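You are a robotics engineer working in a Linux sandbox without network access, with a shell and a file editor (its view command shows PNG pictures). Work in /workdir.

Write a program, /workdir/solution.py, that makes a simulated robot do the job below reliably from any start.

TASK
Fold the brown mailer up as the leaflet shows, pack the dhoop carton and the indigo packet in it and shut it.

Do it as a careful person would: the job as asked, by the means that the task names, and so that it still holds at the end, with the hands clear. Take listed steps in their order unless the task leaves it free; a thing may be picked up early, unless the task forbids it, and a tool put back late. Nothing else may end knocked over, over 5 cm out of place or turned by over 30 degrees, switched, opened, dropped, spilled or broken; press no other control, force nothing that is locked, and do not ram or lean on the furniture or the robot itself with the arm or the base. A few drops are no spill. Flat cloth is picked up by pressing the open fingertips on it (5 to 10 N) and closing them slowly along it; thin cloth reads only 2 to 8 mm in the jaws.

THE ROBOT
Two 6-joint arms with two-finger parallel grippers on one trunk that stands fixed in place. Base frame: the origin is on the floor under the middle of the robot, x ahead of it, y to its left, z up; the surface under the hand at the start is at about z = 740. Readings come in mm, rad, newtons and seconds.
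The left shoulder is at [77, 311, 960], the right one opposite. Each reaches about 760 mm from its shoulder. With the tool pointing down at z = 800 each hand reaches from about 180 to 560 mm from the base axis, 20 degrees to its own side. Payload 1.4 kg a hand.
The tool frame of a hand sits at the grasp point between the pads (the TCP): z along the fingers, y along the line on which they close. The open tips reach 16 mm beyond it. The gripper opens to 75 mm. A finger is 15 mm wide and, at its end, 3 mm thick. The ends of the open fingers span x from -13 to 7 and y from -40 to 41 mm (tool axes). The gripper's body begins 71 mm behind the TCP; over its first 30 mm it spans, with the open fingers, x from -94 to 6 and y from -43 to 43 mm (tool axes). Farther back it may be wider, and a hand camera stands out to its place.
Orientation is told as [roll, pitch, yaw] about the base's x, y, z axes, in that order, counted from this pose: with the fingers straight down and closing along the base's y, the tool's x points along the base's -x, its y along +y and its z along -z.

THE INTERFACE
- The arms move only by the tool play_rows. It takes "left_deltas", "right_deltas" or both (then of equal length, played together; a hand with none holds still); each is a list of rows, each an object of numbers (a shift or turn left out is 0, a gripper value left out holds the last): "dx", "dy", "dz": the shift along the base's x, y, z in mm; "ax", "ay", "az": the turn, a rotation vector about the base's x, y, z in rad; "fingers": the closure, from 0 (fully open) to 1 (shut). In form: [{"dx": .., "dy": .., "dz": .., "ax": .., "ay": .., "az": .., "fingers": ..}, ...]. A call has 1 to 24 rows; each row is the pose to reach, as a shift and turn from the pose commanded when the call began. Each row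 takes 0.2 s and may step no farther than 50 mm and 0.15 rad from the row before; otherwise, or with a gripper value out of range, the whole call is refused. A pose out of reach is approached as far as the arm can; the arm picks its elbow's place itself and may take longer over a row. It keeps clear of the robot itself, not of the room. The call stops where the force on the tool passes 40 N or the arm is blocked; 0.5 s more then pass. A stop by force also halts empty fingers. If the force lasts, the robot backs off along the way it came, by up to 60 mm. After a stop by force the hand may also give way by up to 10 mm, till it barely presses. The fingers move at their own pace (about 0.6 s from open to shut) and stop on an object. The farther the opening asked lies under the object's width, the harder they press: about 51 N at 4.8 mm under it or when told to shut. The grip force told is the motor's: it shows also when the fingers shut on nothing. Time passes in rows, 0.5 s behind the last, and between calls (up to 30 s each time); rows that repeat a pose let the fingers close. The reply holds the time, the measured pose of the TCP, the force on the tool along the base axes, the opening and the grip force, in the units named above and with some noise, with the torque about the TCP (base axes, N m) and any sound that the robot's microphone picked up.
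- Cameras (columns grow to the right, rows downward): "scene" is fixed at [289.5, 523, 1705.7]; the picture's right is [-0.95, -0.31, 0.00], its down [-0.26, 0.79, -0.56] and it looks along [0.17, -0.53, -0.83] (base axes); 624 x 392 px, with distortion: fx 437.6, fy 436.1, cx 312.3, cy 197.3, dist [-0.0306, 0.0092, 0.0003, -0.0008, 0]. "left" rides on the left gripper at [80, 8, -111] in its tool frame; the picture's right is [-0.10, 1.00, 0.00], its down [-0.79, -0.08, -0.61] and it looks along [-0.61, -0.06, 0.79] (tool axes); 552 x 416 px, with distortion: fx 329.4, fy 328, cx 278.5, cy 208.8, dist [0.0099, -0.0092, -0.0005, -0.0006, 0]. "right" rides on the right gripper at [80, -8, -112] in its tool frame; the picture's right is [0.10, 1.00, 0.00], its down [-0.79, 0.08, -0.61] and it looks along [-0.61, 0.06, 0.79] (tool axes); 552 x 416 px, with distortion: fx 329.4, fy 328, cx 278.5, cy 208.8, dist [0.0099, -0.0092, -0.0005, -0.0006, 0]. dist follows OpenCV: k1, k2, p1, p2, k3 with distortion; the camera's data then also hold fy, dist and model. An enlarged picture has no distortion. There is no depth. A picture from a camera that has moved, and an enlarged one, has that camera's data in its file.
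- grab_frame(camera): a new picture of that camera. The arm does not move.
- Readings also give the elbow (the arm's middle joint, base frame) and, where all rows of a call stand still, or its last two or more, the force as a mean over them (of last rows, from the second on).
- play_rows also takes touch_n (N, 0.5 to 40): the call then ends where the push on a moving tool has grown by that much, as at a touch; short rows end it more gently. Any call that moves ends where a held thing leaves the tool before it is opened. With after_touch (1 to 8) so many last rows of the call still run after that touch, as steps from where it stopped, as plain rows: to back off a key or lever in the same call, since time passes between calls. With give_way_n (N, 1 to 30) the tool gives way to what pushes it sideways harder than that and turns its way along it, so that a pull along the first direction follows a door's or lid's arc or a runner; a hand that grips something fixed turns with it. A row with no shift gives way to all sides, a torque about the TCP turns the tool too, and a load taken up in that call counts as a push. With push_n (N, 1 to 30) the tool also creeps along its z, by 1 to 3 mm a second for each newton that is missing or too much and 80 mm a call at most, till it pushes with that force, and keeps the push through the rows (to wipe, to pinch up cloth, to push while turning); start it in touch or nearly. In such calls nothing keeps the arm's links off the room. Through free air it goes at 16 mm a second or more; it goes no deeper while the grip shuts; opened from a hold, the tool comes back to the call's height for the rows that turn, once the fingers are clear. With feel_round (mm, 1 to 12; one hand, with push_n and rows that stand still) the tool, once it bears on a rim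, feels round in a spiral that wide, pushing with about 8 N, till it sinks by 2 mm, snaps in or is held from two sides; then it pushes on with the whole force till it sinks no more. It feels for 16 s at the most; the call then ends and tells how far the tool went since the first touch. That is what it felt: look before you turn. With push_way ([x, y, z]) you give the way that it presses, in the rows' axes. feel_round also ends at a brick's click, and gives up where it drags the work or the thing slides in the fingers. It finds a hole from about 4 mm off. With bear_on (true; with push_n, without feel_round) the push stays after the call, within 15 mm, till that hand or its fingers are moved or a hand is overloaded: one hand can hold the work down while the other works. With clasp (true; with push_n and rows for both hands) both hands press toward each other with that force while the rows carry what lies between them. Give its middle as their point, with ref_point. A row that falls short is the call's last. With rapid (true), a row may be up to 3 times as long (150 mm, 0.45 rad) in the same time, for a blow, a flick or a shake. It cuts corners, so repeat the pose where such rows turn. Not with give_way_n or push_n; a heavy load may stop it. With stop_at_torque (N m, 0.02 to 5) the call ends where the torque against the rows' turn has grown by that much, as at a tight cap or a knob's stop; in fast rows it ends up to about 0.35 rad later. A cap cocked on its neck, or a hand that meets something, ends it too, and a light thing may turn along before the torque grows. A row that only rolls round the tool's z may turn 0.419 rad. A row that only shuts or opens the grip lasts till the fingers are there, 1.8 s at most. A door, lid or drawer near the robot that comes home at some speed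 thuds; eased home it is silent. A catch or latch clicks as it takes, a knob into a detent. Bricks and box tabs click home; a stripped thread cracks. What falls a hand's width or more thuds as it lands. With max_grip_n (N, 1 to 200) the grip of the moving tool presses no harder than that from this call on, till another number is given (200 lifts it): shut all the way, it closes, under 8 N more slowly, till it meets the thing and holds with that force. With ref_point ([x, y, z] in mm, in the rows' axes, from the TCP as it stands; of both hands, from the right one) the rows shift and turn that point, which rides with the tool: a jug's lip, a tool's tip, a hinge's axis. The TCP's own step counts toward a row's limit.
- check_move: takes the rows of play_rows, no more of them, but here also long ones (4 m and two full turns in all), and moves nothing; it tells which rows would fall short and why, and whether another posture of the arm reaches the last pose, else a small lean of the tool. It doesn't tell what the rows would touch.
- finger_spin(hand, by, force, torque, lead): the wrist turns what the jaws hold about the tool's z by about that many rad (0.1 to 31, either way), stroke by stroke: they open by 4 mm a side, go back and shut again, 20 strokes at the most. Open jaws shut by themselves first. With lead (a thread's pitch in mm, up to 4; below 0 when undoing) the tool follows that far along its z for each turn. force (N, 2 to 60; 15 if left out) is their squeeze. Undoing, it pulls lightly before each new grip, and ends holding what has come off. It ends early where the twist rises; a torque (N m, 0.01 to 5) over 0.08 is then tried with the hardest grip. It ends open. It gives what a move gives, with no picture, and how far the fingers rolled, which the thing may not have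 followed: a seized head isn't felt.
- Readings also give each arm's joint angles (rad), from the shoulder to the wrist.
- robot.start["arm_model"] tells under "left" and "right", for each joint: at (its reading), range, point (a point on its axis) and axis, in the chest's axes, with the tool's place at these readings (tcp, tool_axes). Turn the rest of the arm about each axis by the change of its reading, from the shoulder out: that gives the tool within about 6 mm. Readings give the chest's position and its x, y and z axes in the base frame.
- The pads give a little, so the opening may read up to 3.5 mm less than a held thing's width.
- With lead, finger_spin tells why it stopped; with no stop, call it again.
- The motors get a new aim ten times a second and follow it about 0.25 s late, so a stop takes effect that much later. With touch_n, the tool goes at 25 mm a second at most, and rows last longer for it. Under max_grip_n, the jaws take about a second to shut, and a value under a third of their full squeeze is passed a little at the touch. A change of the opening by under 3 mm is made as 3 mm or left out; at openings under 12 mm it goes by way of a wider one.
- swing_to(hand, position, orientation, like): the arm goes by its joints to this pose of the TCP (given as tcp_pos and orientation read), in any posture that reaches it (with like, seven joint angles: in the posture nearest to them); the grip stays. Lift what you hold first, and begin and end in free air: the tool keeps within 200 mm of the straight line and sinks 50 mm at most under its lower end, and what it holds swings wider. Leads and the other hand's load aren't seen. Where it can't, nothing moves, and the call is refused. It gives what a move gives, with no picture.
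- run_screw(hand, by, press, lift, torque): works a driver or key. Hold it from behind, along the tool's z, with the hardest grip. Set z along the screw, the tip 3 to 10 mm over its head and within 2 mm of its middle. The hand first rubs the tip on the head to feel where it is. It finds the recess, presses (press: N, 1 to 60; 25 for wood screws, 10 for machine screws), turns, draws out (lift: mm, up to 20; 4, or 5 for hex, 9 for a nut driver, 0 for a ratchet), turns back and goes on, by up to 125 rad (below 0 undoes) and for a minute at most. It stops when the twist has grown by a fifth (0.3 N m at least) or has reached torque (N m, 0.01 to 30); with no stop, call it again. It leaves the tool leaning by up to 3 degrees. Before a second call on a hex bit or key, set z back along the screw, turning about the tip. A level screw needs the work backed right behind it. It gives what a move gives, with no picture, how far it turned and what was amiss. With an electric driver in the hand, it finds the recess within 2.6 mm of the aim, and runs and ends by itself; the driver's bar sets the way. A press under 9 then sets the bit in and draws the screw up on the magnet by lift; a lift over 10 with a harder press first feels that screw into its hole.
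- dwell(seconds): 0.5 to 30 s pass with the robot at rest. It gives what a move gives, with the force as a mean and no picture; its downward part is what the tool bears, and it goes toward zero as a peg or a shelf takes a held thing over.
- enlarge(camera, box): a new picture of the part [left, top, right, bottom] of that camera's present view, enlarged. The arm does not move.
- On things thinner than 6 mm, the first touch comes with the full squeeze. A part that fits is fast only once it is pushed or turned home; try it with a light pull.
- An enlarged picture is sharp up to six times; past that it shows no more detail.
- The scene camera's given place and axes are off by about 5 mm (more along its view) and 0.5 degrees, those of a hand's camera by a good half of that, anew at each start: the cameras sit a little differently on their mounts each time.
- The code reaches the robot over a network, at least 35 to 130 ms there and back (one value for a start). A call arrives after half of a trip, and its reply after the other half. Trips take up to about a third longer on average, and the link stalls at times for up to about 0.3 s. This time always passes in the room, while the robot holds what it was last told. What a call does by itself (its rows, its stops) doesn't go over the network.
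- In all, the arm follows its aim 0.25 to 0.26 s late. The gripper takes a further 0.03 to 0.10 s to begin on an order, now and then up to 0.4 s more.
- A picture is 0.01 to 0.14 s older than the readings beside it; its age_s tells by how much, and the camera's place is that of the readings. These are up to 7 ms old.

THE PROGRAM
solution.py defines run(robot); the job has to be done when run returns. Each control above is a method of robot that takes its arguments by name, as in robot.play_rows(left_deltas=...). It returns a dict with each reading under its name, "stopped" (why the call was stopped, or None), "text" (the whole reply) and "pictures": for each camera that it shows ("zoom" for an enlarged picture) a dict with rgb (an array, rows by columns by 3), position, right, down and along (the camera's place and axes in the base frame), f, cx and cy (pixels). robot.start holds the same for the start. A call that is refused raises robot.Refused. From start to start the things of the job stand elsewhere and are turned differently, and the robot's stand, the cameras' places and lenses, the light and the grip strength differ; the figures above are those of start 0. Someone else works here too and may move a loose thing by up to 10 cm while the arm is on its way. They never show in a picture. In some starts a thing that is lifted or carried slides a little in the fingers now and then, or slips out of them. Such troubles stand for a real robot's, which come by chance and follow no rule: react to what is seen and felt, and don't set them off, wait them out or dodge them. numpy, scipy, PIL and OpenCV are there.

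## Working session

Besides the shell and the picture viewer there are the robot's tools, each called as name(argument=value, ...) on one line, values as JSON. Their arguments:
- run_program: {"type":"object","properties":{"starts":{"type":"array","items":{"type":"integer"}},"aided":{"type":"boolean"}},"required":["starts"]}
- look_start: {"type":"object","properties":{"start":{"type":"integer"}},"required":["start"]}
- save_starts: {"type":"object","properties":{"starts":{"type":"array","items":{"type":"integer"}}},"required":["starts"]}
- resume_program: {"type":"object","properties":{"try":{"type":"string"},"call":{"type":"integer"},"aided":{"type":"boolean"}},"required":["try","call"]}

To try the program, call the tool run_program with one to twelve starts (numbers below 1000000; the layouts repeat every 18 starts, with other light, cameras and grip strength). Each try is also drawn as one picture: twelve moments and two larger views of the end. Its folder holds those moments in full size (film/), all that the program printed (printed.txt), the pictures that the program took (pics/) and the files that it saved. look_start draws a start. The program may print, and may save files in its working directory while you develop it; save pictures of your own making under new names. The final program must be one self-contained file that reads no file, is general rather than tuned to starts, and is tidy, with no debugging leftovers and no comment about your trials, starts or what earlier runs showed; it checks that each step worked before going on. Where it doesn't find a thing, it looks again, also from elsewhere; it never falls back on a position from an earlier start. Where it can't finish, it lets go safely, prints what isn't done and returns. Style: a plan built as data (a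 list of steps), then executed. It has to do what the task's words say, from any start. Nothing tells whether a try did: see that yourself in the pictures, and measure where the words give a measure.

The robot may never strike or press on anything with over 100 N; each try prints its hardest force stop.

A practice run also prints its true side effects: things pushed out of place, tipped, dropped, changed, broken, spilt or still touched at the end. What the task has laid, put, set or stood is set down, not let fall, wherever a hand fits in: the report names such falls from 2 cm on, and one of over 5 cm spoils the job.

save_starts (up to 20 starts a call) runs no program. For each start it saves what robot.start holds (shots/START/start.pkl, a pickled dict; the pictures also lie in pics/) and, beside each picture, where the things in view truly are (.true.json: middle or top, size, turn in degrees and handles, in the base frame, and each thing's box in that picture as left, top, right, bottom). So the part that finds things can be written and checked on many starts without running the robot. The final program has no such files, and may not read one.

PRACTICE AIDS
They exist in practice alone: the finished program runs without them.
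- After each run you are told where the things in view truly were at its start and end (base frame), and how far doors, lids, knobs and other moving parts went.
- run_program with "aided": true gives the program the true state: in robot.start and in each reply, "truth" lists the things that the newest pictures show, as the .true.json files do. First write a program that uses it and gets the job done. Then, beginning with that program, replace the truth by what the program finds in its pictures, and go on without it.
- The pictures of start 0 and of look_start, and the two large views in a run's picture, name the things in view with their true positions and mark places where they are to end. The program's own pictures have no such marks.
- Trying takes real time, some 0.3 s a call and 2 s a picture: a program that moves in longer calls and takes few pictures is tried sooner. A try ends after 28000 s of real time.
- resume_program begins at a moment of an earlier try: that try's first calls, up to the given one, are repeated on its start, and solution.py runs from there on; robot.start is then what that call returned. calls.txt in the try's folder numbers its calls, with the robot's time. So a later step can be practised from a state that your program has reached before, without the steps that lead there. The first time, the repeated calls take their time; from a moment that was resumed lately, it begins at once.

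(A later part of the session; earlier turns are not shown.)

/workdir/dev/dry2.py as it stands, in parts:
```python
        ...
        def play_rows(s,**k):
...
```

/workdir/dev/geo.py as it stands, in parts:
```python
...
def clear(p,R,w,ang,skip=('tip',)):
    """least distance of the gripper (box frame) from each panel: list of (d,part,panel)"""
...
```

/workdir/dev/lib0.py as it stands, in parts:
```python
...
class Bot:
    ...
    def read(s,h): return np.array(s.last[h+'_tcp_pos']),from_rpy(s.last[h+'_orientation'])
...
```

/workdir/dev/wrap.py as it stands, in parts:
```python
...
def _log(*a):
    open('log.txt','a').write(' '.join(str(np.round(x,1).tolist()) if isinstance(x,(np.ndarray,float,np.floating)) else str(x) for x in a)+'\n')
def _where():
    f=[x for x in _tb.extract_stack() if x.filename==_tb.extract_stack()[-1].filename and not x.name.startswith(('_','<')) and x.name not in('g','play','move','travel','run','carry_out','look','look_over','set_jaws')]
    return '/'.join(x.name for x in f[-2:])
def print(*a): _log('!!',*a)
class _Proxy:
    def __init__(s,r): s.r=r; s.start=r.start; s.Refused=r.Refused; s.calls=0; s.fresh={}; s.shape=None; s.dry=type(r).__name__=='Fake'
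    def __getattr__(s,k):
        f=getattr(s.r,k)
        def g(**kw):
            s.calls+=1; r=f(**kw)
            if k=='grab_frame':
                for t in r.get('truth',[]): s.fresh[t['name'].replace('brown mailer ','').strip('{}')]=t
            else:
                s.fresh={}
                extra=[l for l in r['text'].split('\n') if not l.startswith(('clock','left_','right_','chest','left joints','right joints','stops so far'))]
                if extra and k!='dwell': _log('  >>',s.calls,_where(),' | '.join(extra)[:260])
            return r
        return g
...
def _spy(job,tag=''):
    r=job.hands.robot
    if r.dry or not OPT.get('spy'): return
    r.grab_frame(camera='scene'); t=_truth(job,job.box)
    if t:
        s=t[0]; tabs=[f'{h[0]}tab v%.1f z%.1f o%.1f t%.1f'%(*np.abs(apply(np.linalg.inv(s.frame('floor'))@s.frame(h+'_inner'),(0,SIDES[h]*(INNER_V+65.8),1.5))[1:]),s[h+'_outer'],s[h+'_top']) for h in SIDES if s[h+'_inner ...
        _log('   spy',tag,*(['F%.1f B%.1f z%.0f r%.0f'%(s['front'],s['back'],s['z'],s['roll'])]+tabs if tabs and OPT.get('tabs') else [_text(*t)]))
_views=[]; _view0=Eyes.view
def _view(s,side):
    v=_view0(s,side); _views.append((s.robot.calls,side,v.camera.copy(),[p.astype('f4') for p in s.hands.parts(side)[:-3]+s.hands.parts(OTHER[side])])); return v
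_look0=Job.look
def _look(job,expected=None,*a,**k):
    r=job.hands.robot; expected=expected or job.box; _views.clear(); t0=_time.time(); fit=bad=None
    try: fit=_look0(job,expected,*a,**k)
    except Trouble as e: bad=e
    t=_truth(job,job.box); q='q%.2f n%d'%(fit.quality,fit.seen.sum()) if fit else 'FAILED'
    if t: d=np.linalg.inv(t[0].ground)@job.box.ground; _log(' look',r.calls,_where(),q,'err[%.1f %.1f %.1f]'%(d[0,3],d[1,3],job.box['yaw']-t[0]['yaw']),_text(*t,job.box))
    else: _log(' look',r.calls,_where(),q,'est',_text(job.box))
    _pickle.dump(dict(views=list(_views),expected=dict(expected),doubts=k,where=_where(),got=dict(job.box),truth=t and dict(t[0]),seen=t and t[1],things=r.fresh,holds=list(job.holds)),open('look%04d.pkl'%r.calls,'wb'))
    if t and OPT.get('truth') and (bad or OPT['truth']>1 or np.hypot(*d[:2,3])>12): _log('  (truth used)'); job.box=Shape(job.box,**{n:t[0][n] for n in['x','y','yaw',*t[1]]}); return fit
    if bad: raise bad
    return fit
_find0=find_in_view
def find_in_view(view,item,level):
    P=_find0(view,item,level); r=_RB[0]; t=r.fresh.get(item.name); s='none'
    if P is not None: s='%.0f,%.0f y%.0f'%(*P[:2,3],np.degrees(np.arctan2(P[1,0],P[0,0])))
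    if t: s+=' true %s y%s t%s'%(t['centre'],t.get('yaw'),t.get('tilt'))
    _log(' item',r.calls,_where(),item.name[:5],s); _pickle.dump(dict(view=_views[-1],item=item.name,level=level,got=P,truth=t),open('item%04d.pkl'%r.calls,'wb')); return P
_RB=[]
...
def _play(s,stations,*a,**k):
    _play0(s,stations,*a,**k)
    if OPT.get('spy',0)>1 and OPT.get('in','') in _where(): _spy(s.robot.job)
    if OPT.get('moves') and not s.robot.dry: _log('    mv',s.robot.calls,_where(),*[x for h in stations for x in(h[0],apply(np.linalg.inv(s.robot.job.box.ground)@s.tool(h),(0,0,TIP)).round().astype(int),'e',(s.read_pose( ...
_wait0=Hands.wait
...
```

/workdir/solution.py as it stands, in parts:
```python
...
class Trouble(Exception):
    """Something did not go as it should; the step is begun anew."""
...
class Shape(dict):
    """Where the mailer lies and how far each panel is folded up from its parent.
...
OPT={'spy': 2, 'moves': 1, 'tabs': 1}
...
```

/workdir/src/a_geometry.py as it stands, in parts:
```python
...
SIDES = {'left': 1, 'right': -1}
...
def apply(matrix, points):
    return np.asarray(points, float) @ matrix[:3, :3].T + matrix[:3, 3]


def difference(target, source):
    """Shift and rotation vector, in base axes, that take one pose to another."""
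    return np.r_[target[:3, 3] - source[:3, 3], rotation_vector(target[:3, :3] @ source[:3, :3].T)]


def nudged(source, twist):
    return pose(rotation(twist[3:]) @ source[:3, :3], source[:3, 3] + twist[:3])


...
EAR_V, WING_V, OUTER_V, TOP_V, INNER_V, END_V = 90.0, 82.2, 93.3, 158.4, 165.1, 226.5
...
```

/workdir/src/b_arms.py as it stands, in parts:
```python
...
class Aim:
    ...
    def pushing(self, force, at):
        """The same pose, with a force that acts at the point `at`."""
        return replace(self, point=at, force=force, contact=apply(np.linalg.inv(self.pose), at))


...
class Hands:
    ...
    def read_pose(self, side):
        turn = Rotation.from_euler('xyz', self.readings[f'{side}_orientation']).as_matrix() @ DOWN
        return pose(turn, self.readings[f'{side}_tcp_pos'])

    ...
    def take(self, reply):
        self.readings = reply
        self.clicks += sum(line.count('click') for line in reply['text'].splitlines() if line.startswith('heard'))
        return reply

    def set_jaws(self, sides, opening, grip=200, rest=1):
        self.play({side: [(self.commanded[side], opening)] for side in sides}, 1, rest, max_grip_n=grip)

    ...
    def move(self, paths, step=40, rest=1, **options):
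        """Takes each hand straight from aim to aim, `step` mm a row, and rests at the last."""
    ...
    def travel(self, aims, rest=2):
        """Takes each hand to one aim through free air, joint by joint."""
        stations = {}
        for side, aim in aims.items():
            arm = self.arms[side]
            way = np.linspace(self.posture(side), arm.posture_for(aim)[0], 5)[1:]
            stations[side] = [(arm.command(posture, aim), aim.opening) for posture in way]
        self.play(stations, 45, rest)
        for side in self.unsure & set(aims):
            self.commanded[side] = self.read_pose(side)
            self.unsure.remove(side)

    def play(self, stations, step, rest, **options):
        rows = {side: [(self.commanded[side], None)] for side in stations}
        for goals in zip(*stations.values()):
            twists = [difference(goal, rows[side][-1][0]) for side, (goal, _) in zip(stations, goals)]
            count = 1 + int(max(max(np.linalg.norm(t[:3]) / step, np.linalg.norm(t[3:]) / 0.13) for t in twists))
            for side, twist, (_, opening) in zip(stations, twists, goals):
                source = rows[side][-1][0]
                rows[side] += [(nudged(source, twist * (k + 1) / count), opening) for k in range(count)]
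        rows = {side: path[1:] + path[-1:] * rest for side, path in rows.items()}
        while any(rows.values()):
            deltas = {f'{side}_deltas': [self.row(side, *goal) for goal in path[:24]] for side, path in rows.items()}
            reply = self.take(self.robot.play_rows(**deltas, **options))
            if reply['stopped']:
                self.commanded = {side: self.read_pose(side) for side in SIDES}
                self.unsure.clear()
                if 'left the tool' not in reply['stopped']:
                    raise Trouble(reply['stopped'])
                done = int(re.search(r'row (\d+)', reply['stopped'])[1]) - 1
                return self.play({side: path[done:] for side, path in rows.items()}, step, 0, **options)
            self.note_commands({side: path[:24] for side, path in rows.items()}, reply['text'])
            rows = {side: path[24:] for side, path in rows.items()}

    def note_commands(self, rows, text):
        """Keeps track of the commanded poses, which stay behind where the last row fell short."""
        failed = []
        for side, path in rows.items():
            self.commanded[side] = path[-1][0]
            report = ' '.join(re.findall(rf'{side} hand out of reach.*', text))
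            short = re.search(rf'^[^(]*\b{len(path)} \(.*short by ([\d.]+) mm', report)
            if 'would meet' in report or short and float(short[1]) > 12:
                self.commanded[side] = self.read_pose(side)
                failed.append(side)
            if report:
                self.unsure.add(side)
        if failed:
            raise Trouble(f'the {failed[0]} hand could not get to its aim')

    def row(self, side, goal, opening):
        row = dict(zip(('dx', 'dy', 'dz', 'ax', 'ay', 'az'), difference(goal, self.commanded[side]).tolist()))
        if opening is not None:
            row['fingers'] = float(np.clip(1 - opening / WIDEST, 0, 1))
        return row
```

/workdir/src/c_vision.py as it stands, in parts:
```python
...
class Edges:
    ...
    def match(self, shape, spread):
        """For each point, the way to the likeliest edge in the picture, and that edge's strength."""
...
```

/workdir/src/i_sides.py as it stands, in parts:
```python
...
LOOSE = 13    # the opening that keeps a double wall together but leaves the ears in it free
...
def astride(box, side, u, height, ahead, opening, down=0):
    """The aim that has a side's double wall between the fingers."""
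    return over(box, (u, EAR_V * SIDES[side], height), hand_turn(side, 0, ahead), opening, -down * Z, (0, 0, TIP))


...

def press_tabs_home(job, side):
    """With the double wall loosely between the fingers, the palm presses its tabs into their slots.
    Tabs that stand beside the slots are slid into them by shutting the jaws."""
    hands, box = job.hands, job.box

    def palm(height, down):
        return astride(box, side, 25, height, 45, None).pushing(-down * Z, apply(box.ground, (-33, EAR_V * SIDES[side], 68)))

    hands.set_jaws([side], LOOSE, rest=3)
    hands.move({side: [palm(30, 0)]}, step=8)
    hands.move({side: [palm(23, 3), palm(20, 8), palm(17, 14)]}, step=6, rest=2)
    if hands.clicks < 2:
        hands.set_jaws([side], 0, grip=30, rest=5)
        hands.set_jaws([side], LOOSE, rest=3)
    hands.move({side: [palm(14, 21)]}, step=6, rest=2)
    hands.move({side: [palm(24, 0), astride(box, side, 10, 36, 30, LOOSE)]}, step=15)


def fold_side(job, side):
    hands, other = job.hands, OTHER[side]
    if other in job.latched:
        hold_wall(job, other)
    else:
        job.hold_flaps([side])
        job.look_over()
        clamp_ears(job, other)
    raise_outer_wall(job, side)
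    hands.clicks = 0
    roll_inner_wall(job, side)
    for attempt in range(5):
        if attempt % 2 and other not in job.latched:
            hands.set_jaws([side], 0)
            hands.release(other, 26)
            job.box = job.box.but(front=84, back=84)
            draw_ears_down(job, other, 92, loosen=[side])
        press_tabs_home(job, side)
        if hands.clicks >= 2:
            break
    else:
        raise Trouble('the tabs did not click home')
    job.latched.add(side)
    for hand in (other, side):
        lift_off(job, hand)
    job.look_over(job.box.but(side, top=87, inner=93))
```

```bash
cd /workdir
python3 - <<'E'
import re
s=open('dev/wrap.py').read()
s=s.replace("""        def g(**kw):
            s.calls+=1; r=f(**kw)
""","""        def g(**kw):
            if _REPLAY: return _replayed(s,k)
            s.calls+=1; r=f(**kw)
            if k!='grab_frame': _record(s,k,{a:b for a,b in r.items() if a not in('pictures','truth','arm_model')})
""")
s=s.replace("class _Proxy:","""_REPLAY=_pickle.loads(_zlib.decompress(_b64.b64decode(REPLAY))) if REPLAY else []
def _record(r,kind,value):
    if not r.dry: _pickle.dump((r.calls,kind,value),open('events.pkl','ab'))
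def _replayed(r,kind):
    r.calls,k,value=_REPLAY.pop(0); assert k==kind,(r.calls,k,kind); _record(r,k,value)
    if not _REPLAY: _log('-- live after call',r.calls)
    return value
class _Proxy:""")
s=s.replace("if r.dry or not OPT.get('spy'): return","if r.dry or _REPLAY or not OPT.get('spy'): return")
s=s.replace("""def _view(s,side):
""","""def _view(s,side):
    if _REPLAY: return None
""")
s=s.replace("""def _look(job,expected=None,*a,**k):
""","""def _look(job,*a,**k):
    r=job.hands.robot
    if _REPLAY:
        box,fit=_replayed(r,'look'); job.box=Shape(box)
        if isinstance(fit,str): raise Trouble(fit)
        return fit
    try: fit=_look1(job,*a,**k)
    except Trouble as e: _record(r,'look',(dict(job.box),str(e))); raise
    _record(r,'look',(dict(job.box),fit and _types.SimpleNamespace(quality=fit.quality,seen=fit.seen))); return fit
def _look1(job,expected=None,*a,**k):
""")
s=s.replace("""    P=_find0(view,item,level); r=_RB[0]; t""","""    if _REPLAY: return _replayed(_RB[0],'item')
    P=_find0(view,item,level); r=_RB[0]; _record(r,'item',P); t""")
s=s.replace("if OPT.get('moves') and not s.robot.dry:","if OPT.get('moves') and not s.robot.dry and not _REPLAY and OPT.get('in','') in _where():")
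open('dev/wrap.py','w').write(s)
open('b','w').write('''#!/usr/bin/env python3
"""./b [final] [runs/0xx:step words[@call]] [key=value ...] [+dev/x.py]  builds solution.py"""
import sys,glob,pickle,os,zlib,base64
os.chdir('/workdir'); src=''.join(open(f).read() for f in sorted(glob.glob('src/[a-z]_*.py'))).rstrip()+'\\n'; opt={}; state=replay=None; extra=''
for a in sys.argv[1:]:
    if a[0]=='+': extra+=open(a[1:]).read()
    elif '=' in a: k,v=a.split('=',1); opt[k]=int(v) if v.isdigit() else v
    elif ':' in a:
        a,_,at=a.partition('@'); d,n=a.split(':'); d=glob.glob(d+'*')[0]; state=[m for k,m in pickle.load(open(d+'/state.pkl','rb')).items() if n in k][0]; call=state['calls']
        if at:
            ev=[]; f=open(d+'/events.pkl','rb')
            while f.peek(1): ev.append(pickle.load(f))
            ev=[e for e in ev if call<e[0]<=int(at)]; call=ev[-1][0]; replay=base64.b64encode(zlib.compress(pickle.dumps(ev))).decode()
        print('resume',d,call,state['name'])
if 'final' not in sys.argv: src+=f'OPT={opt!r}\\nSTATE={state!r}\\nREPLAY={replay!r}\\n'+open('dev/wrap.py').read()+extra
open('solution.py','w').write(src)
''')
E
cat lg; cat short; ./lg 071 | ./short | cut -c1-170 | tail -60
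```

```text
#!/bin/bash
# ./lg [run number|-N last N] [grep -v pattern]
cd /workdir; if [[ $1 == -* ]]; then D=$(ls -d runs/* | tail $1); elif [[ -n $1 ]]; then D=$(ls -d runs/$1*); else D=$(ls -d runs/* | tail -1); fi
for d in $D; do echo "### $d"; grep -Ev "${2:-    mv}" $d/log.txt | cut -c1-${W:-230}; done
#!/bin/bash
# strips settled creases from log lines
sed -E 's/ [lr](fe|be|o)=(89|90)\b//g; s/ [lr]t=(8[6-9]|90)\b//g; s/ [lr]i=9[0-4]\b//g; s/ [FB]=(89|90|91)\b//g'
### runs/071_start5
== fold the left side wall call 181 t=398 real 0
 look 184 fold_side q0.87 n642 err[0.1 0.9 1.2] 391,3,0 y1.9 p0 r-0 F=83 B=79 L=-37(+4) lfe=86 lbe=87 lt=4(-4) li=62(-3) rfe=87(+3) rbe=86(+4)
  >> 189 clamp_ears/draw_ears_down stopped in row 7 (right hand): the held thing left the tool; the commanded pose is now the measured one
 look 193 clamp_ears/draw_ears_down q0.65 n261 err[-1.0 0.1 0.9] 391,3,-0 y1.9 p0 r0 F=87 B=83 lfe=86(-3) lbe=87 lt=4(-4) li=61(-3) rfe=83(+4) rbe=83(+3) ri=35(+6)
   spy wait 390,2,-0 y1.8 p0 r-0 F=87 B=83 L=-37 lfe=88 lbe=88 lo=81 li=26 rfe=84 rbe=84 ri=35
 look 203 fold_side/raise_outer_wall q0.77 n379 err[-2.8 1.5 0.7] 391,2,-0 y1.7 p0 r-0 F=87 B=83 L=-37(+5) li=36 rfe=84 rbe=84 ri=35(+4)
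 look 219 fold_side/roll_inner_wall q0.78 n195 err[0.1 1.0 0.5] 390,3,1 y1.3 p0 r1 F=87 B=83(-7) lt=67 li=113 rfe=84 rbe=84 ri=35(+6)
   spy  F87.1 B83.2 z0 r0 ltab v82.6 z4.2 o90.0 t61.1
   spy  F87.1 B83.2 z1 r0 ltab v83.2 z4.4 o90.1 t59.2
   spy  F87.1 B83.2 z-0 r0 ltab v84.2 z3.2 o89.8 t69.6
   spy  F87.1 B83.2 z-0 r0 ltab v87.0 z3.0 o90.4 t70.2
   spy  F87.0 B83.2 z-0 r0 ltab v85.3 z3.2 o90.4 t68.8
   spy  F87.0 B83.2 z-0 r0 ltab v85.2 z3.2 o90.2 t69.1
   spy  F87.0 B83.2 z3 r2 ltab v81.6 z4.0 o89.8 t64.0
  >> 240 fold_side/draw_ears_down stopped in row 1 (right hand): the held thing left the tool; the commanded pose is now the measured one
 look 245 fold_side/draw_ears_down q0.83 n123 err[-1.6 2.5 1.0] 387,3,1 y0.5 p0 r1 B=83(+4) L=-38(+7)(-3) lt=61(+4) li=113(+3) rfe=88(-4)(-6) ri=35
   spy  F91.3 B82.6 z2 r1 ltab v80.7 z4.4 o89.9 t61.4
   spy  F91.3 B82.6 z0 r0 ltab v81.4 z4.3 o89.9 t61.3
   spy  F91.3 B82.6 z-0 r0 ltab v82.7 z3.4 o89.7 t69.0
   spy  F91.3 B82.6 z-0 r0 ltab v87.1 z3.2 o90.0 t69.3
   spy  F91.3 B82.6 z-0 r0 ltab v83.1 z3.3 o89.8 t69.5
   spy  F91.3 B82.6 z-0 r0 ltab v83.1 z3.3 o89.8 t69.7
   spy  F91.3 B82.6 z3 r2 ltab v81.6 z3.9 o89.8 t64.8
   spy  F91.3 B82.6 z3 r2 ltab v81.5 z4.0 o89.8 t64.7
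   spy  F91.3 B82.7 z0 r0 ltab v82.0 z4.0 o89.9 t63.5
   spy  F91.3 B82.6 z-0 r0 ltab v83.5 z3.3 o89.7 t69.7
   spy  F91.3 B82.6 z-0 r0 ltab v87.1 z3.1 o90.0 t69.6
   spy  F91.3 B82.6 z-0 r0 ltab v82.7 z3.3 o89.7 t69.5
   spy  F91.3 B82.6 z-0 r0 ltab v82.8 z3.3 o89.7 t69.7
   spy  F91.3 B82.7 z3 r2 ltab v81.4 z4.0 o89.8 t64.2
 look 288 fold_side/draw_ears_down q0.76 n133 err[2.1 2.4 -0.1] 381,3,2 y0.0 p-0 r1 B=86 L=-38(+6)(-4) lt=62 li=112 rfe=91(-8) rbe=92(-9) ri=35(+3)
   spy  F91.3 B88.8 z2 r1 ltab v81.2 z4.2 o89.9 t62.2
   spy  F91.3 B89.4 z1 r0 ltab v82.4 z4.2 o90.0 t61.5
   spy  F91.3 B89.9 z-0 r-0 ltab v83.2 z3.8 o89.9 t65.2
   spy  F91.3 B90.0 z-0 r-0 ltab v87.1 z3.4 o90.2 t67.2
   spy  F91.3 B90.1 z-0 r-0 ltab v83.1 z3.3 o89.8 t69.5
   spy  F91.3 B90.1 z-0 r-0 ltab v83.1 z3.3 o89.8 t69.7
   spy  F91.3 B90.4 z2 r1 ltab v81.4 z4.0 o89.8 t64.4
   spy  F91.3 B90.4 z2 r1 ltab v81.2 z4.0 o89.8 t64.2
   spy  F91.3 B90.4 z0 r0 ltab v82.2 z4.0 o89.9 t63.3
   spy  F91.3 B90.4 z-0 r-0 ltab v83.2 z3.4 o89.8 t68.7
   spy  F91.3 B90.4 z-0 r-0 ltab v87.1 z3.2 o90.0 t69.4
   spy  F91.3 B90.4 z-0 r-0 ltab v82.8 z3.3 o89.7 t69.6
   spy  F91.3 B90.4 z-0 r-0 ltab v82.8 z3.3 o89.7 t69.7
   spy  F91.3 B90.4 z2 r1 ltab v81.3 z4.0 o89.8 t64.1
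!! fold the left side wall: the tabs did not click home
!! Not done: fold the left side wall; fold the right side wall; pack the dhoop carton; pack the indigo packet; fold the wings; shut the lid
end real 495
```

```bash
cd /workdir; cat runs/*/log.txt | grep -o "[a-z]* hand out of reach.*" | cut -c1-250 | sed -E 's/[0-9.]+/N/g' | sort | uniq -c | sort -rn | head -20; cat runs/072*/log.txt | cut -c1-330 | head -20; grep -n "would meet" runs/062_start5/log.txt | cut -c1-330 | head
```

```text
     33 left hand out of reach, approached as far as the arm can: row N (row N: the arm would meet the other arm; short by N mm and N rad)
     17 left hand out of reach, approached as far as the arm can: row N (row N: joint N at its end (N is at the shoulder); short by N mm and N rad)
     12 right hand out of reach, approached as far as the arm can: row N (row N: joint N at its end (N is at the shoulder); short by N mm and N rad)
      5 right hand out of reach, approached as far as the arm can: row N (row N: the arm would meet the other arm; short by N mm and N rad)
      4 left hand out of reach, approached as far as the arm can: row N (row N: the arm would meet the robot's body; short by N mm and N rad)
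      2 right hand out of reach, approached as far as the arm can: row N (row N: the arm would meet the robot's body; short by N mm and N rad)
      1 left hand out of reach, approached as far as the arm can: row N (row N: the arm would meet the other arm; short by N mm and N rad) | right hand out of reach, approached as far as the arm can: row N (row N: the arm would meet the other arm; shor
== fold the left side wall call 181 t=398 real 0
   spy  F87.1 B83.2 z0 r0 ltab v80.2 z4.5 o89.8 t60.9
    mv 221  l [-12, 89, 25] e [-11, -99, -2] F [1, -1, -1] w14.9 g1
  >> 222  left hand out of reach, approached as far as the arm can: row 5 (row 5: the arm would meet the other arm; short by 7.0 mm and 0.07 rad)
!! fold the left side wall: the left hand could not get to its aim
   spy  F87.0 B83.1 z2 r1 ltab v87.0 z4.0 o90.4 t60.8
    mv 224 let_go/release l [-9, 90, 30] e [0, 0, 0] F [-2, 8, 3] w15.3 g12
   spy  F87.1 B83.2 z0 r0 ltab v78.5 z5.0 o90.4 t56.9
    mv 226 let_go/release l [-8, 87, 28] e [1, -3, -1] F [-1, 6, 2] w22.7 g3
  >> 227 let_go/release right hand out of reach, approached as far as the arm can: row 1 (row 1: the arm would meet the other arm; short by 8.0 mm and 0.035 rad)
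!! fold the left side wall: the right hand could not get to its aim
  >> 228 let_go/release left hand out of reach, approached as far as the arm can: row 1 (row 1: the arm would meet the other arm; short by 4.0 mm and 0.017 rad)
!! fold the left side wall: the left hand could not get to its aim
!! Not done: fold the left side wall; fold the right side wall; pack the dhoop carton; pack the indigo packet; fold the wings; shut the lid
end real 22
277:  >> 310 take_stock/let_go left hand out of reach, approached as far as the arm can: row 1 (row 1: the arm would meet the other arm; short by 19.0 mm and 0.0 rad)
```

```bash
cd /workdir; grep -H "at its end" runs/06*/log.txt | cut -c1-260 | head -12; head -c 700 runs/062_start5/calls.txt; echo; sed -n 308,312p runs/062_start5/calls.txt | cut -c1-300
```

```text
runs/062_start0/log.txt:  >> 113 fold_front_wall/let_flaps_go left hand out of reach, approached as far as the arm can: row 3 (row 3: joint 4 at its end (1 is at the shoulder); short by 8.0 mm and 0.0 rad)
1 2.6 s play_rows
2 2.7 s grab_frame
3 7.0 s play_rows
4 7.1 s grab_frame
5 9.2 s play_rows
6 9.3 s grab_frame
7 13.8 s play_rows
8 13.9 s grab_frame
9 17.7 s play_rows
10 17.8 s grab_frame
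11 22.1 s play_rows
12 22.1 s grab_frame
13 25.1 s play_rows
14 25.2 s grab_frame
15 28.1 s play_rows
16 28.2 s grab_frame
17 31.9 s play_rows
18 32.0 s grab_frame
19 36.8 s play_rows
20 39.4 s play_rows
21 39.5 s grab_frame
22 43.9 s play_rows
23 44.0 s grab_frame
24 46.2 s play_rows
25 46.2 s grab_frame
26 50.0 s play_rows
27 50.0 s grab_frame
28 53.0 s play_rows
29 53.1 s grab_frame
30 56.0 s play_rows
31 56.1 s grab_frame
32 59.9 s play_rows
33 60.0 s grab_frame
34 62.1 s play_rows
35 62.2 s grab_fram
308 626.3 s play_rows
309 627.7 s play_rows
310 628.5 s play_rows
311 630.7 s play_rows
312 634.3 s play_rows
```

```bash
cd /workdir; sed -n 111,114p runs/062_start0/calls.txt; grep -H "at its end" runs/0[2-5]*/log.txt | cut -c1-230 | head -30 | cut -c1-40,100-230 | head -12; grep -rh "out of reach" runs/*/printed.txt 2>/dev/null | cut -c1-300 | sed -E 's/[0-9.]+/N/g' | sort | uniq -c | sort -rn | head -5
```

```text
111 204.9 s play_rows
112 206.3 s play_rows
113 207.5 s play_rows
114 212.9 s play_rows
runs/028_start5/log.txt:  >> left hand o: joint 4 at its end (1 is at the shoulder); short by 20.0 mm and 0.017 rad)
runs/028_start5/log.txt:  >> left hand o12: joint 6 at its end (1 is at the shoulder); short by 23.0 mm and 0.035 rad)
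      1 RuntimeError: out of reach
      1     if h+' hand out of reach' in r['text']: raise RuntimeError('out of reach')
```

```bash
cd /workdir; cat dev/ed.py
python3 - <<'E'
import sys; sys.path.insert(0,'dev')
s=open('src/b_arms.py').read()
a=s.index("        self.play(stations, 45, rest)\n"); b=s.index("    def row(self, side")
new='''        self.play(stations, 45, rest)
        for side in self.unsure & set(aims):
            self.unsure.remove(side)
            self.commanded[side] = self.read_pose(side)
            self.play({side: stations[side][-1:]}, 45, rest)

    def play(self, stations, step, rest, **options):
        rows = {side: [(self.commanded[side], None)] for side in stations}
        for goals in zip(*stations.values()):
            twists = [difference(goal, rows[side][-1][0]) for side, (goal, _) in zip(stations, goals)]
            count = 1 + int(max(max(np.linalg.norm(t[:3]) / step, np.linalg.norm(t[3:]) / 0.13) for t in twists))
            for side, twist, (_, opening) in zip(stations, twists, goals):
                source = rows[side][-1][0]
                rows[side] += [(nudged(source, twist * (k + 1) / count), opening) for k in range(count)]
        rows = {side: path[1:] + path[-1:] * rest for side, path in rows.items()}
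        done = self.play_once({side: path[:24] for side, path in rows.items()}, options)
        if all(path[done:] for path in rows.values()):
            self.play({side: path[done:] for side, path in rows.items()}, step, 0, **options)

    def play_once(self, rows, options):
        """Makes one call and keeps track of the commanded poses. Returns the number of rows that are done with."""
        leads = {side: difference(self.commanded[side], self.read_pose(side)) for side in rows}
        deltas = {f'{side}_deltas': [self.row(side, *goal) for goal in path] for side, path in rows.items()}
        reply = self.take(self.robot.play_rows(**deltas, **options))
        if reply['stopped']:
            self.commanded = {side: self.read_pose(side) for side in SIDES}
            self.unsure.clear()
            if 'left the tool' not in reply['stopped']:
                raise Trouble(reply['stopped'])
            return int(re.search(r'row (\\d+)', reply['stopped'])[1]) - 1
        short = re.findall(r'(left|right) hand out of reach.*?row (\\d+).*?short by ([\\d.]+) mm', reply['text'])
        done = int(short[0][1]) if short else max(map(len, rows.values()))
        self.commanded |= {side: path[done - 1][0] for side, path in rows.items()}
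        for side, _, _ in short:
            self.commanded[side] = nudged(self.read_pose(side), leads.get(side, np.zeros(6)))
            self.unsure.add(side)
        for side, _, distance in short:
            if float(distance) > 20:
                raise Trouble(f'the {side} hand could not get to its aim')
        return done

'''
s=s[:a]+new+s[b:]
open('src/b_arms.py','w').write(s)

s=open('src/i_sides.py').read()
a=s.index("def press_tabs_home"); b=s.index("def fold_side")
s=s[:a]+'''def press_tabs_home(job, side, opening):
    """With the double wall between the fingers, which set how far in the tabs stand, the palm presses it down."""
    hands, box = job.hands, job.box

    def palm(height, down):
        return astride(box, side, 25, height, 45, None).pushing(-down * Z, apply(box.ground, (-33, EAR_V * SIDES[side], 68)))

    hands.set_jaws([side], LOOSE + 1, rest=3)
    hands.move({side: [palm(30, 0)]}, step=8)
    hands.set_jaws([side], opening, rest=3)
    for path in (((23, 3), (20, 8), (17, 14)), ((14, 21),), ((12, 28),)):
        if hands.clicks < 2:
            hands.move({side: [palm(*each) for each in path]}, step=6, rest=2)
    hands.move({side: [palm(26, 0)]}, step=15)


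'''+s[b:]
a=s.index("    for attempt in range(5):"); b=s.index("        if hands.clicks >= 2:\n            break")
s=s[:a]+"    for opening in (9.7, 10.4, 9, 11.1):\n        press_tabs_home(job, side, opening)\n"+s[b:]
open('src/i_sides.py','w').write(s)
E
./b "runs/062_start5:left side" spy=2 moves=1 tabs=1 stop="right side"
```

```text
def sub(p,a,b):
    s=open(p).read(); assert a in s,(p,a); open(p,'w').write(s.replace(a,b))
def between(p,a,b,new):
    s=open(p).read(); i=s.index(a); j=s.index(b,i+1) if b else len(s); open(p,'w').write(s[:i]+new+s[j:])
resume runs/062_start5 181 fold the left side wall
```

resume_program(try="runs/062_start5", call=181, aided=true)

```text
start 5: the program ran to its end; ended at 586 s after 183 calls; force stops 1, the hardest at 40 N; side effects: order box is still touched; picture: runs/073_start5/film.png
truly, at the start (base frame, mm): brown mailer middle [393.0, 37.0, 741.0], turned -84.0 degrees; dhoop carton middle [391.0, 367.0, 749.0], turned 173.0 degrees; brown mailer inside top [397.0, 37.0, 743.0], turned -84.0 degrees; indigo packet middle [427.0, -303.0, 751.0], turned -109.0 degrees; brown mailer left wall top middle [376.0, 198.0, 741.0], turned to 0.0 degrees (shut 90.0, open 0.0); brown mailer left inner wall middle [373.0, 233.0, 741.0], turned to 0.0 degrees (shut 90.0, open 0.0); brown mailer left outer wall middle [380.0, 162.0, 741.0], turned to -0.0 degrees (shut 90.0, open 0.0); brown mailer left front ear middle [294.0, 142.0, 741.0], turned to -0.0 degrees (shut 90.0, open 0.0); brown mailer right front ear middle [317.0, -86.0, 741.0], turned to -0.0 degrees (shut 90.0, open 0.0); brown mailer left back ear middle [468.0, 160.0, 741.0], turned to 0.0 degrees (shut 90.0, open 0.0); brown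 mailer front wall middle [304.0, 28.0, 741.0], turned to 0.0 degrees (shut 90.0, open 0.0); brown mailer right outer wall middle [406.0, -88.0, 741.0], turned to -0.0 degrees (shut 90.0, open 0.0); brown mailer right wall top middle [409.0, -124.0, 741.0], turned to 0.0 degrees (shut 90.0, open 0.0); brown mailer right inner wall middle [413.0, -159.0, 741.0], turned to 0.0 degrees (shut 90.0, open 0.0); brown mailer back wall middle [481.0, 46.0, 741.0], turned to -0.0 degrees (shut 90.0, open 0.0); brown mailer left lid wing middle [558.0, 161.0, 741.0], turned to 0.0 degrees (shut 90.0, open 0.0)
truly, at the end (base frame, mm): brown mailer middle [372.0, -21.0, 741.0], turned -78.0 degrees; dhoop carton middle [391.0, 367.0, 749.0], turned 173.0 degrees; brown mailer inside top [376.0, -20.0, 743.0], turned -78.0 degrees; brown mailer right back ear middle [435.0, -108.0, 778.0], turned to 69.2 degrees (shut 90.0, open 0.0); brown mailer left inner wall middle [340.0, 128.0, 796.0], turned to 54.1 degrees (shut 90.0, open 0.0); brown mailer right outer wall middle [398.0, -144.0, 742.0], turned to 0.6 degrees (shut 90.0, open 0.0); brown mailer right front ear middle [356.0, -118.0, 775.0], turned to 86.7 degrees (shut 90.0, open 0.0); brown mailer left wall top middle [339.0, 133.0, 763.0], turned to 33.9 degrees (shut 90.0, open 0.0); brown mailer left back ear middle [394.0, 84.0, 778.0], turned to 70.1 degrees (shut 90.0, open 0.0); brown mailer left outer wall middle [345.0, 101.0, 751.0], turned to 16.5 degrees (shut 90.0, open 0.0); brown mailer left front ear middle [316.0, 66.0, 775.0], turned to 75.0 degrees (shut 90.0, open 0.0); brown mailer right wall top middle [406.0, -179.0, 742.0], turned to 0.2 degrees (shut 90.0, open 0.0); brown mailer back wall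 middle [437.0, -7.0, 773.0], turned to 72.2 degrees (shut 90.0, open 0.0); brown mailer right inner wall middle [412.0, -208.0, 760.0], turned to 33.9 degrees (shut 90.0, open 0.0); brown mailer front wall middle [313.0, -34.0, 773.0], turned to 83.1 degrees (shut 90.0, open 0.0); brown mailer left lid wing middle [470.0, 109.0, 832.0], turned to -1.2 degrees (shut 90.0, open 0.0)
truly, parts that move: brown mailer left wall top turns from 90 (shut) to 0 (open) degrees: 0 at the start, -0.2 to 71.4 on the way, 33.9 at the end; brown mailer left inner wall turns from 90 (shut) to 0 (open) degrees: 0 at the start, 0 to 115.8 on the way, 54.1 at the end; brown mailer left outer wall turns from 90 (shut) to 0 (open) degrees: -0 at the start, -0 to 90.8 on the way, 16.5 at the end; brown mailer left front ear turns from 90 (shut) to 0 (open) degrees: -0 at the start, -0 to 98 on the way, 75 at the end; brown mailer right front ear turns from 90 (shut) to 0 (open) degrees: -0 at the start, -0 to 92.1 on the way, 86.7 at the end; brown mailer left back ear turns from 90 (shut) to 0 (open) degrees: 0 at the start, 0 to 93.5 on the way, 70.1 at the end; brown mailer front wall turns from 90 (shut) to 0 (open) degrees: 0 at the start, 0 to 86.3 on the way, 83.1 at the end; brown mailer right outer wall turns from 90 (shut) to 0 (open) degrees: -0 at the start, -0 to 4.6 on the way, 0.6 at the end
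```

```bash
cd /workdir; cat > sm <<'E'
#!/bin/bash
# joins spy + mv lines: ./sm [run] [from call] [to call]
cd /workdir; D=$(ls -d runs/$1* | tail -1)
python3 - "$D" ${2:-0} ${3:-9999} <<'P'
import sys,re
spy=''; call=0
for l in open(sys.argv[1]+'/log.txt'):
    l=l.strip()
    if l.startswith('spy'): spy=l[4:].strip(); continue
    m=re.match(r'(mv|look|>>|item) (\d+)',l)
    if m: call=int(m[2])
    if l.startswith('mv'):
        l=re.sub(r'mv (\d+) (\S*/)?(\S*)',lambda m:m[1]+' '+m[3][:9],l).replace(', ',',')+' | '+spy; spy=''
    l=re.sub(r' [lr](fe|be|o)=(89|90)\b| [lr]t=(8[6-9]|90)\b| [lr]i=9[0-4]\b| [FB]=(89|90|91)\b','',l)
    if int(sys.argv[2])<=call<=int(sys.argv[3]): print(l[:210])
P
E
chmod +x sm; ./sm 073 225 330
```

```text
225 roll_inne l [-8,105,59] e [15,-4,22] F [0,5,9] w52.1 g1 | 391,3,-0 y1.5 p0 r0 F=86 B=82 lfe=98 lbe=94 lo=91 lt=24 li=67 rfe=83 rbe=84 ri=35
227 roll_inne l [-9,100,51] e [17,-12,23] F [1,0,8] w52.3 g2 | 391,3,-0 y1.5 p0 r0 F=86 B=82 lt=54 li=68 rfe=83 rbe=84 ri=35
229 roll_inne l [-9,101,41] e [17,-16,21] F [0,-1,3] w52.3 g1 | F86.2 B82.1 z-0 r0 ltab v47.1 z20.1 o87.4 t64.6
231 roll_inne l [-9,100,37] e [18,-22,25] F [3,-3,6] w52.5 g3 | F86.2 B82.1 z-0 r-0 ltab v52.6 z15.0 o87.9 t67.1
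233 roll_inne l [-9,82,53] e [-1,2,2] F [-2,1,2] w49.1 g0 | 391,3,-0 y1.5 p0 r0 F=86 B=82 lfe=88 lbe=87 lo=79 lt=50 li=60 rfe=83 rbe=84 ri=35
235 roll_inne l [-8,78,44] e [2,-3,7] F [-1,0,3] w39.1 g0 | 391,3,-0 y1.5 p0 r-0 F=86 B=82 lt=58 li=68 rfe=83 rbe=84 ri=35
237 roll_inne l [-7,80,36] e [4,-3,8] F [-1,1,2] w31.9 g1 | F86.2 B82.1 z-0 r-0 ltab v49.2 z15.4 o90.2 t65.7
239 roll_inne l [-7,83,28] e [5,-3,7] F [-1,1,2] w23.9 g1 | F86.2 B82.1 z-0 r-0 ltab v65.0 z7.3 o90.0 t66.5
241 roll_inne l [-6,87,23] e [5,-5,5] F [4,-2,0] w16.8 g1 | F86.2 B82.1 z-0 r-0 ltab v76.5 z4.6 o89.4 t66.2
243 roll_inne l [-8,91,25] e [0,1,-1] F [0,2,-1] w8.4 g57 | F86.2 B82.1 z1 r1 ltab v87.1 z3.1 o90.0 t69.6
look 245 fold_side/roll_inner_wall q0.71 n201 err[-0.0 0.7 0.6] 390,4,1 y1.7 p-0 r1 F=86 B=82(-6) lt=70(-5) li=110(+5) rfe=84 rbe=84 ri=35(+6)
247 press_tab l [-10,90,25] e [0,0,-1] F [0,0,0] w14.7 g0 | F86.2 B82.1 z0 r0 ltab v81.2 z4.0 o89.7 t64.6
249 press_tab l [16,89,23] e [-8,-1,-7] F [0,-1,3] w14.1 g1 | F86.2 B82.1 z0 r0 ltab v81.3 z4.2 o89.8 t62.4
251 press_tab l [18,92,24] e [-7,2,-6] F [0,0,0] w9.0 g7 | F86.2 B82.1 z0 r0 ltab v87.0 z3.7 o90.2 t64.0
253 press_tab l [18,92,16] e [33,-25,38] F [-4,0,17] w9.2 g7 | F86.2 B82.1 z-0 r-0 ltab v87.0 z3.4 o90.3 t66.8
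255 press_tab l [17,92,14] e [54,-39,55] F [-4,1,26] w9.2 g7 | F86.2 B82.2 z-0 r-0 ltab v87.0 z3.1 o90.3 t69.5
257 press_tab l [12,95,7] e [72,-52,64] F [-6,1,34] w9.2 g7 | F86.3 B82.3 z0 r-0 ltab v87.1 z2.9 o90.2 t71.4
259 press_tab l [21,92,19] e [-4,2,-7] F [-1,0,-1] w9.2 g7 | F86.3 B82.4 z0 r0 ltab v87.1 z3.0 o90.2 t70.5
261 press_tab l [21,92,19] e [-4,1,-7] F [0,-1,-2] w14.3 g0 | F86.3 B82.4 z0 r0 ltab v83.5 z3.5 o89.8 t67.3
263 press_tab l [22,90,25] e [-3,0,-5] F [0,0,1] w14.3 g1 | F86.3 B82.4 z1 r1 ltab v80.7 z4.0 o89.7 t65.3
265 press_tab l [22,91,26] e [-3,0,-4] F [-1,0,-1] w10.5 g1 | F86.3 B82.4 z1 r1 ltab v85.4 z3.7 o90.0 t65.0
267 press_tab l [20,92,15] e [35,-25,37] F [-6,3,17] w10.5 g2 | F86.3 B82.4 z-0 r0 ltab v85.9 z3.2 o90.0 t69.2
269 press_tab l [18,90,14] e [55,-41,55] F [-4,3,25] w10.7 g2 | F86.3 B82.4 z-0 r0 ltab v85.9 z3.2 o90.0 t69.3
271 press_tab l [14,95,7] e [73,-52,64] F [-4,2,33] w10.7 g2 | F86.3 B82.4 z-0 r0 ltab v85.8 z3.2 o90.1 t69.2
273 press_tab l [22,91,21] e [-3,0,-5] F [1,-1,-2] w10.5 g1 | F86.3 B82.4 z0 r0 ltab v85.7 z3.3 o89.9 t68.6
275 press_tab l [22,89,23] e [-3,-1,-3] F [-1,0,-1] w13.9 g0 | F86.3 B82.3 z1 r1 ltab v81.5 z4.0 o89.8 t64.6
277 press_tab l [22,89,25] e [-3,-1,-5] F [0,0,-2] w13.9 g1 | F86.2 B82.3 z1 r1 ltab v81.3 z4.0 o89.8 t64.1
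>> 278 press_tabs_home/play_once stopped in row 2 (left hand): the held thing left the tool; the commanded pose is now the measured one
280 press_tab l [22,92,26] e [-3,2,-4] F [0,0,-1] w9.0 g9 | F86.1 B82.2 z1 r1 ltab v87.1 z3.3 o90.0 t68.2
281 press_tab l [22,92,26] e [-3,2,-4] F [0,0,-1] w9.0 g9 | F86.1 B82.2 z1 r1 ltab v87.1 z3.3 o90.0 t68.2
283 press_tab l [21,91,17] e [36,-26,39] F [-2,1,14] w8.4 g57 | F86.1 B82.1 z0 r-0 ltab v87.1 z3.3 o90.3 t68.0
285 press_tab l [20,91,15] e [57,-40,56] F [-6,3,25] w8.4 g57 | F86.1 B82.1 z0 r-0 ltab v87.1 z3.3 o90.3 t68.0
287 press_tab l [16,94,10] e [75,-53,66] F [-7,2,30] w8.4 g57 | F86.1 B82.1 z-0 r0 ltab v87.1 z3.3 o90.3 t68.0
289 press_tab l [24,91,23] e [-1,1,-4] F [-1,1,-2] w8.4 g57 | F86.1 B82.2 z1 r1 ltab v87.1 z3.4 o90.1 t67.3
291 press_tab l [23,89,22] e [-2,-1,-4] F [1,-1,-1] w13.9 g1 | F85.9 B82.0 z0 r0 ltab v82.7 z3.9 o89.9 t63.9
293 press_tab l [23,88,26] e [-2,-2,-4] F [0,0,-2] w13.9 g0 | F85.9 B82.0 z0 r0 ltab v81.0 z4.2 o89.8 t63.2
295 press_tab l [22,89,26] e [-3,-1,-4] F [0,0,-2] w11.1 g1 | F85.8 B81.9 z0 r0 ltab v84.7 z3.8 o90.0 t63.5
297 press_tab l [19,90,16] e [34,-27,38] F [-3,1,17] w11.1 g1 | F85.7 B81.9 z0 r-0 ltab v85.1 z3.5 o90.0 t66.7
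299 press_tab l [18,89,14] e [55,-42,56] F [-5,1,27] w10.9 g1 | F85.9 B82.1 z0 r-0 ltab v85.1 z3.2 o90.0 t69.3
301 press_tab l [13,93,8] e [73,-54,65] F [-3,2,32] w11.1 g1 | F85.9 B82.1 z-0 r-0 ltab v85.1 z3.2 o90.0 t69.3
303 press_tab l [22,88,21] e [-3,-2,-5] F [0,0,-3] w10.9 g1 | F85.9 B82.2 z0 r0 ltab v85.0 z3.5 o89.9 t67.0
!! fold the left side wall: the tabs did not click home
305 release l [21,87,20] e [-1,-1,0] F [0,0,2] w11.1 g1 | F85.9 B82.1 z0 r0 ltab v85.0 z3.5 o89.9 t67.0
307 release l [21,86,21] e [-1,-2,0] F [0,0,0] w24.1 g0 | F85.9 B82.1 z-0 r-0 ltab v74.7 z5.3 o89.4 t62.4
309 release r [1,-91,4] e [0,0,0] F [1,0,1] w2.3 g28 | F85.9 B82.1 z-0 r-0 ltab v74.6 z5.4 o89.4 t62.3
311 release r [1,-91,4] e [0,0,0] F [1,0,0] w24.4 g0 | F84.5 B82.1 z-0 r0 ltab v70.5 z6.6 o89.2 t60.9
313 let_go l [-30,88,119] e [-3,1,-2] F [0,0,-1] w24.1 g0 | 370,1,-0 y11.7 p-0 r-0 F=83 B=79 lfe=86 lbe=86 lo=52 lt=40 li=68 rfe=87 rbe=86 ri=35
315 let_go r [-29,-91,115] e [-5,-2,-5] F [0,0,0] w24.4 g0 | 370,1,-0 y11.7 p-0 r-0 F=83 B=79 L=-38 lfe=86 lbe=86 lo=52 lt=40 li=68 rfe=87 rbe=86
317 take_stoc l [-28,90,195] e [0,-1,0] F [-3,0,-1] w75.0 g0 r [-38,-87,192] e [-3,1,-2] F [-2,1,0] w75.0 g0 | 370,1,-0 y11.7 p-0 r-0 F=83 B=79 L=-38 lfe=86 lbe=86 lo=52 lt=40 li=68 rfe=87 rbe=86
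look 319 take_stock q0.81 n720 err[0.0 2.8 1.1] 370,1,-0 y11.7 p-0 r-0 F=83 B=79 L=-38 lfe=86(+3) lbe=86(+18) lw=-1(-3) lo=52 lt=40(+17) li=68(+42) rfe=87 rbe=86 rw=-0(-8)
321 hold_flap l [1,102,51] e [-7,27,42] F [0,3,14] w38.6 g3 | 370,5,27 y11.9 p0 r-17 F=83 B=80 L=-50 lfe=86 lbe=76 lo=44 lt=44 li=73 rfe=87 rbe=86 ri=35
323 hold_flap l [2,120,15] e [-1,7,0] F [0,-1,0] w38.0 g1 | F83.1 B72.3 z-0 r-0 ltab v111.7 z47.6 o-0.0 t46.7
325 hold_flap l [2,122,77] e [0,-1,1] F [-2,2,0] w2.1 g58 | 375,-22,10 y14.5 p4 r4 F=81 B=67 L=-42 lfe=70 lbe=70 lo=22 lt=34 li=56 rfe=86 rbe=86
327 fold_side r [-53,-79,191] e [-2,-2,-3] F [2,-1,0] w75.0 g0 | 375,-22,10 y14.5 p4 r4 F=81 B=67 L=-42 lfe=70 lbe=70 lo=22 lt=34 li=56 rfe=86 rbe=86
look 329 fold_side q0.52 n303 err[5.9 16.0 -0.1] 375,-22,10 y14.5 p4 r4 F=81(+5) B=67(-8) L=-42(+4) lfe=70(+29) lbe=70(+40) lw=-1(-3) lo=22(+25) lt=34(-34) li=56(+7) rfe=86(-10) rbe=86
>> 330 clamp_ears/play_once right hand out of reach, approached as far as the arm can: row 7 (row 7: the arm would meet the other arm; short by 11.0 mm and 0.087 rad)
```

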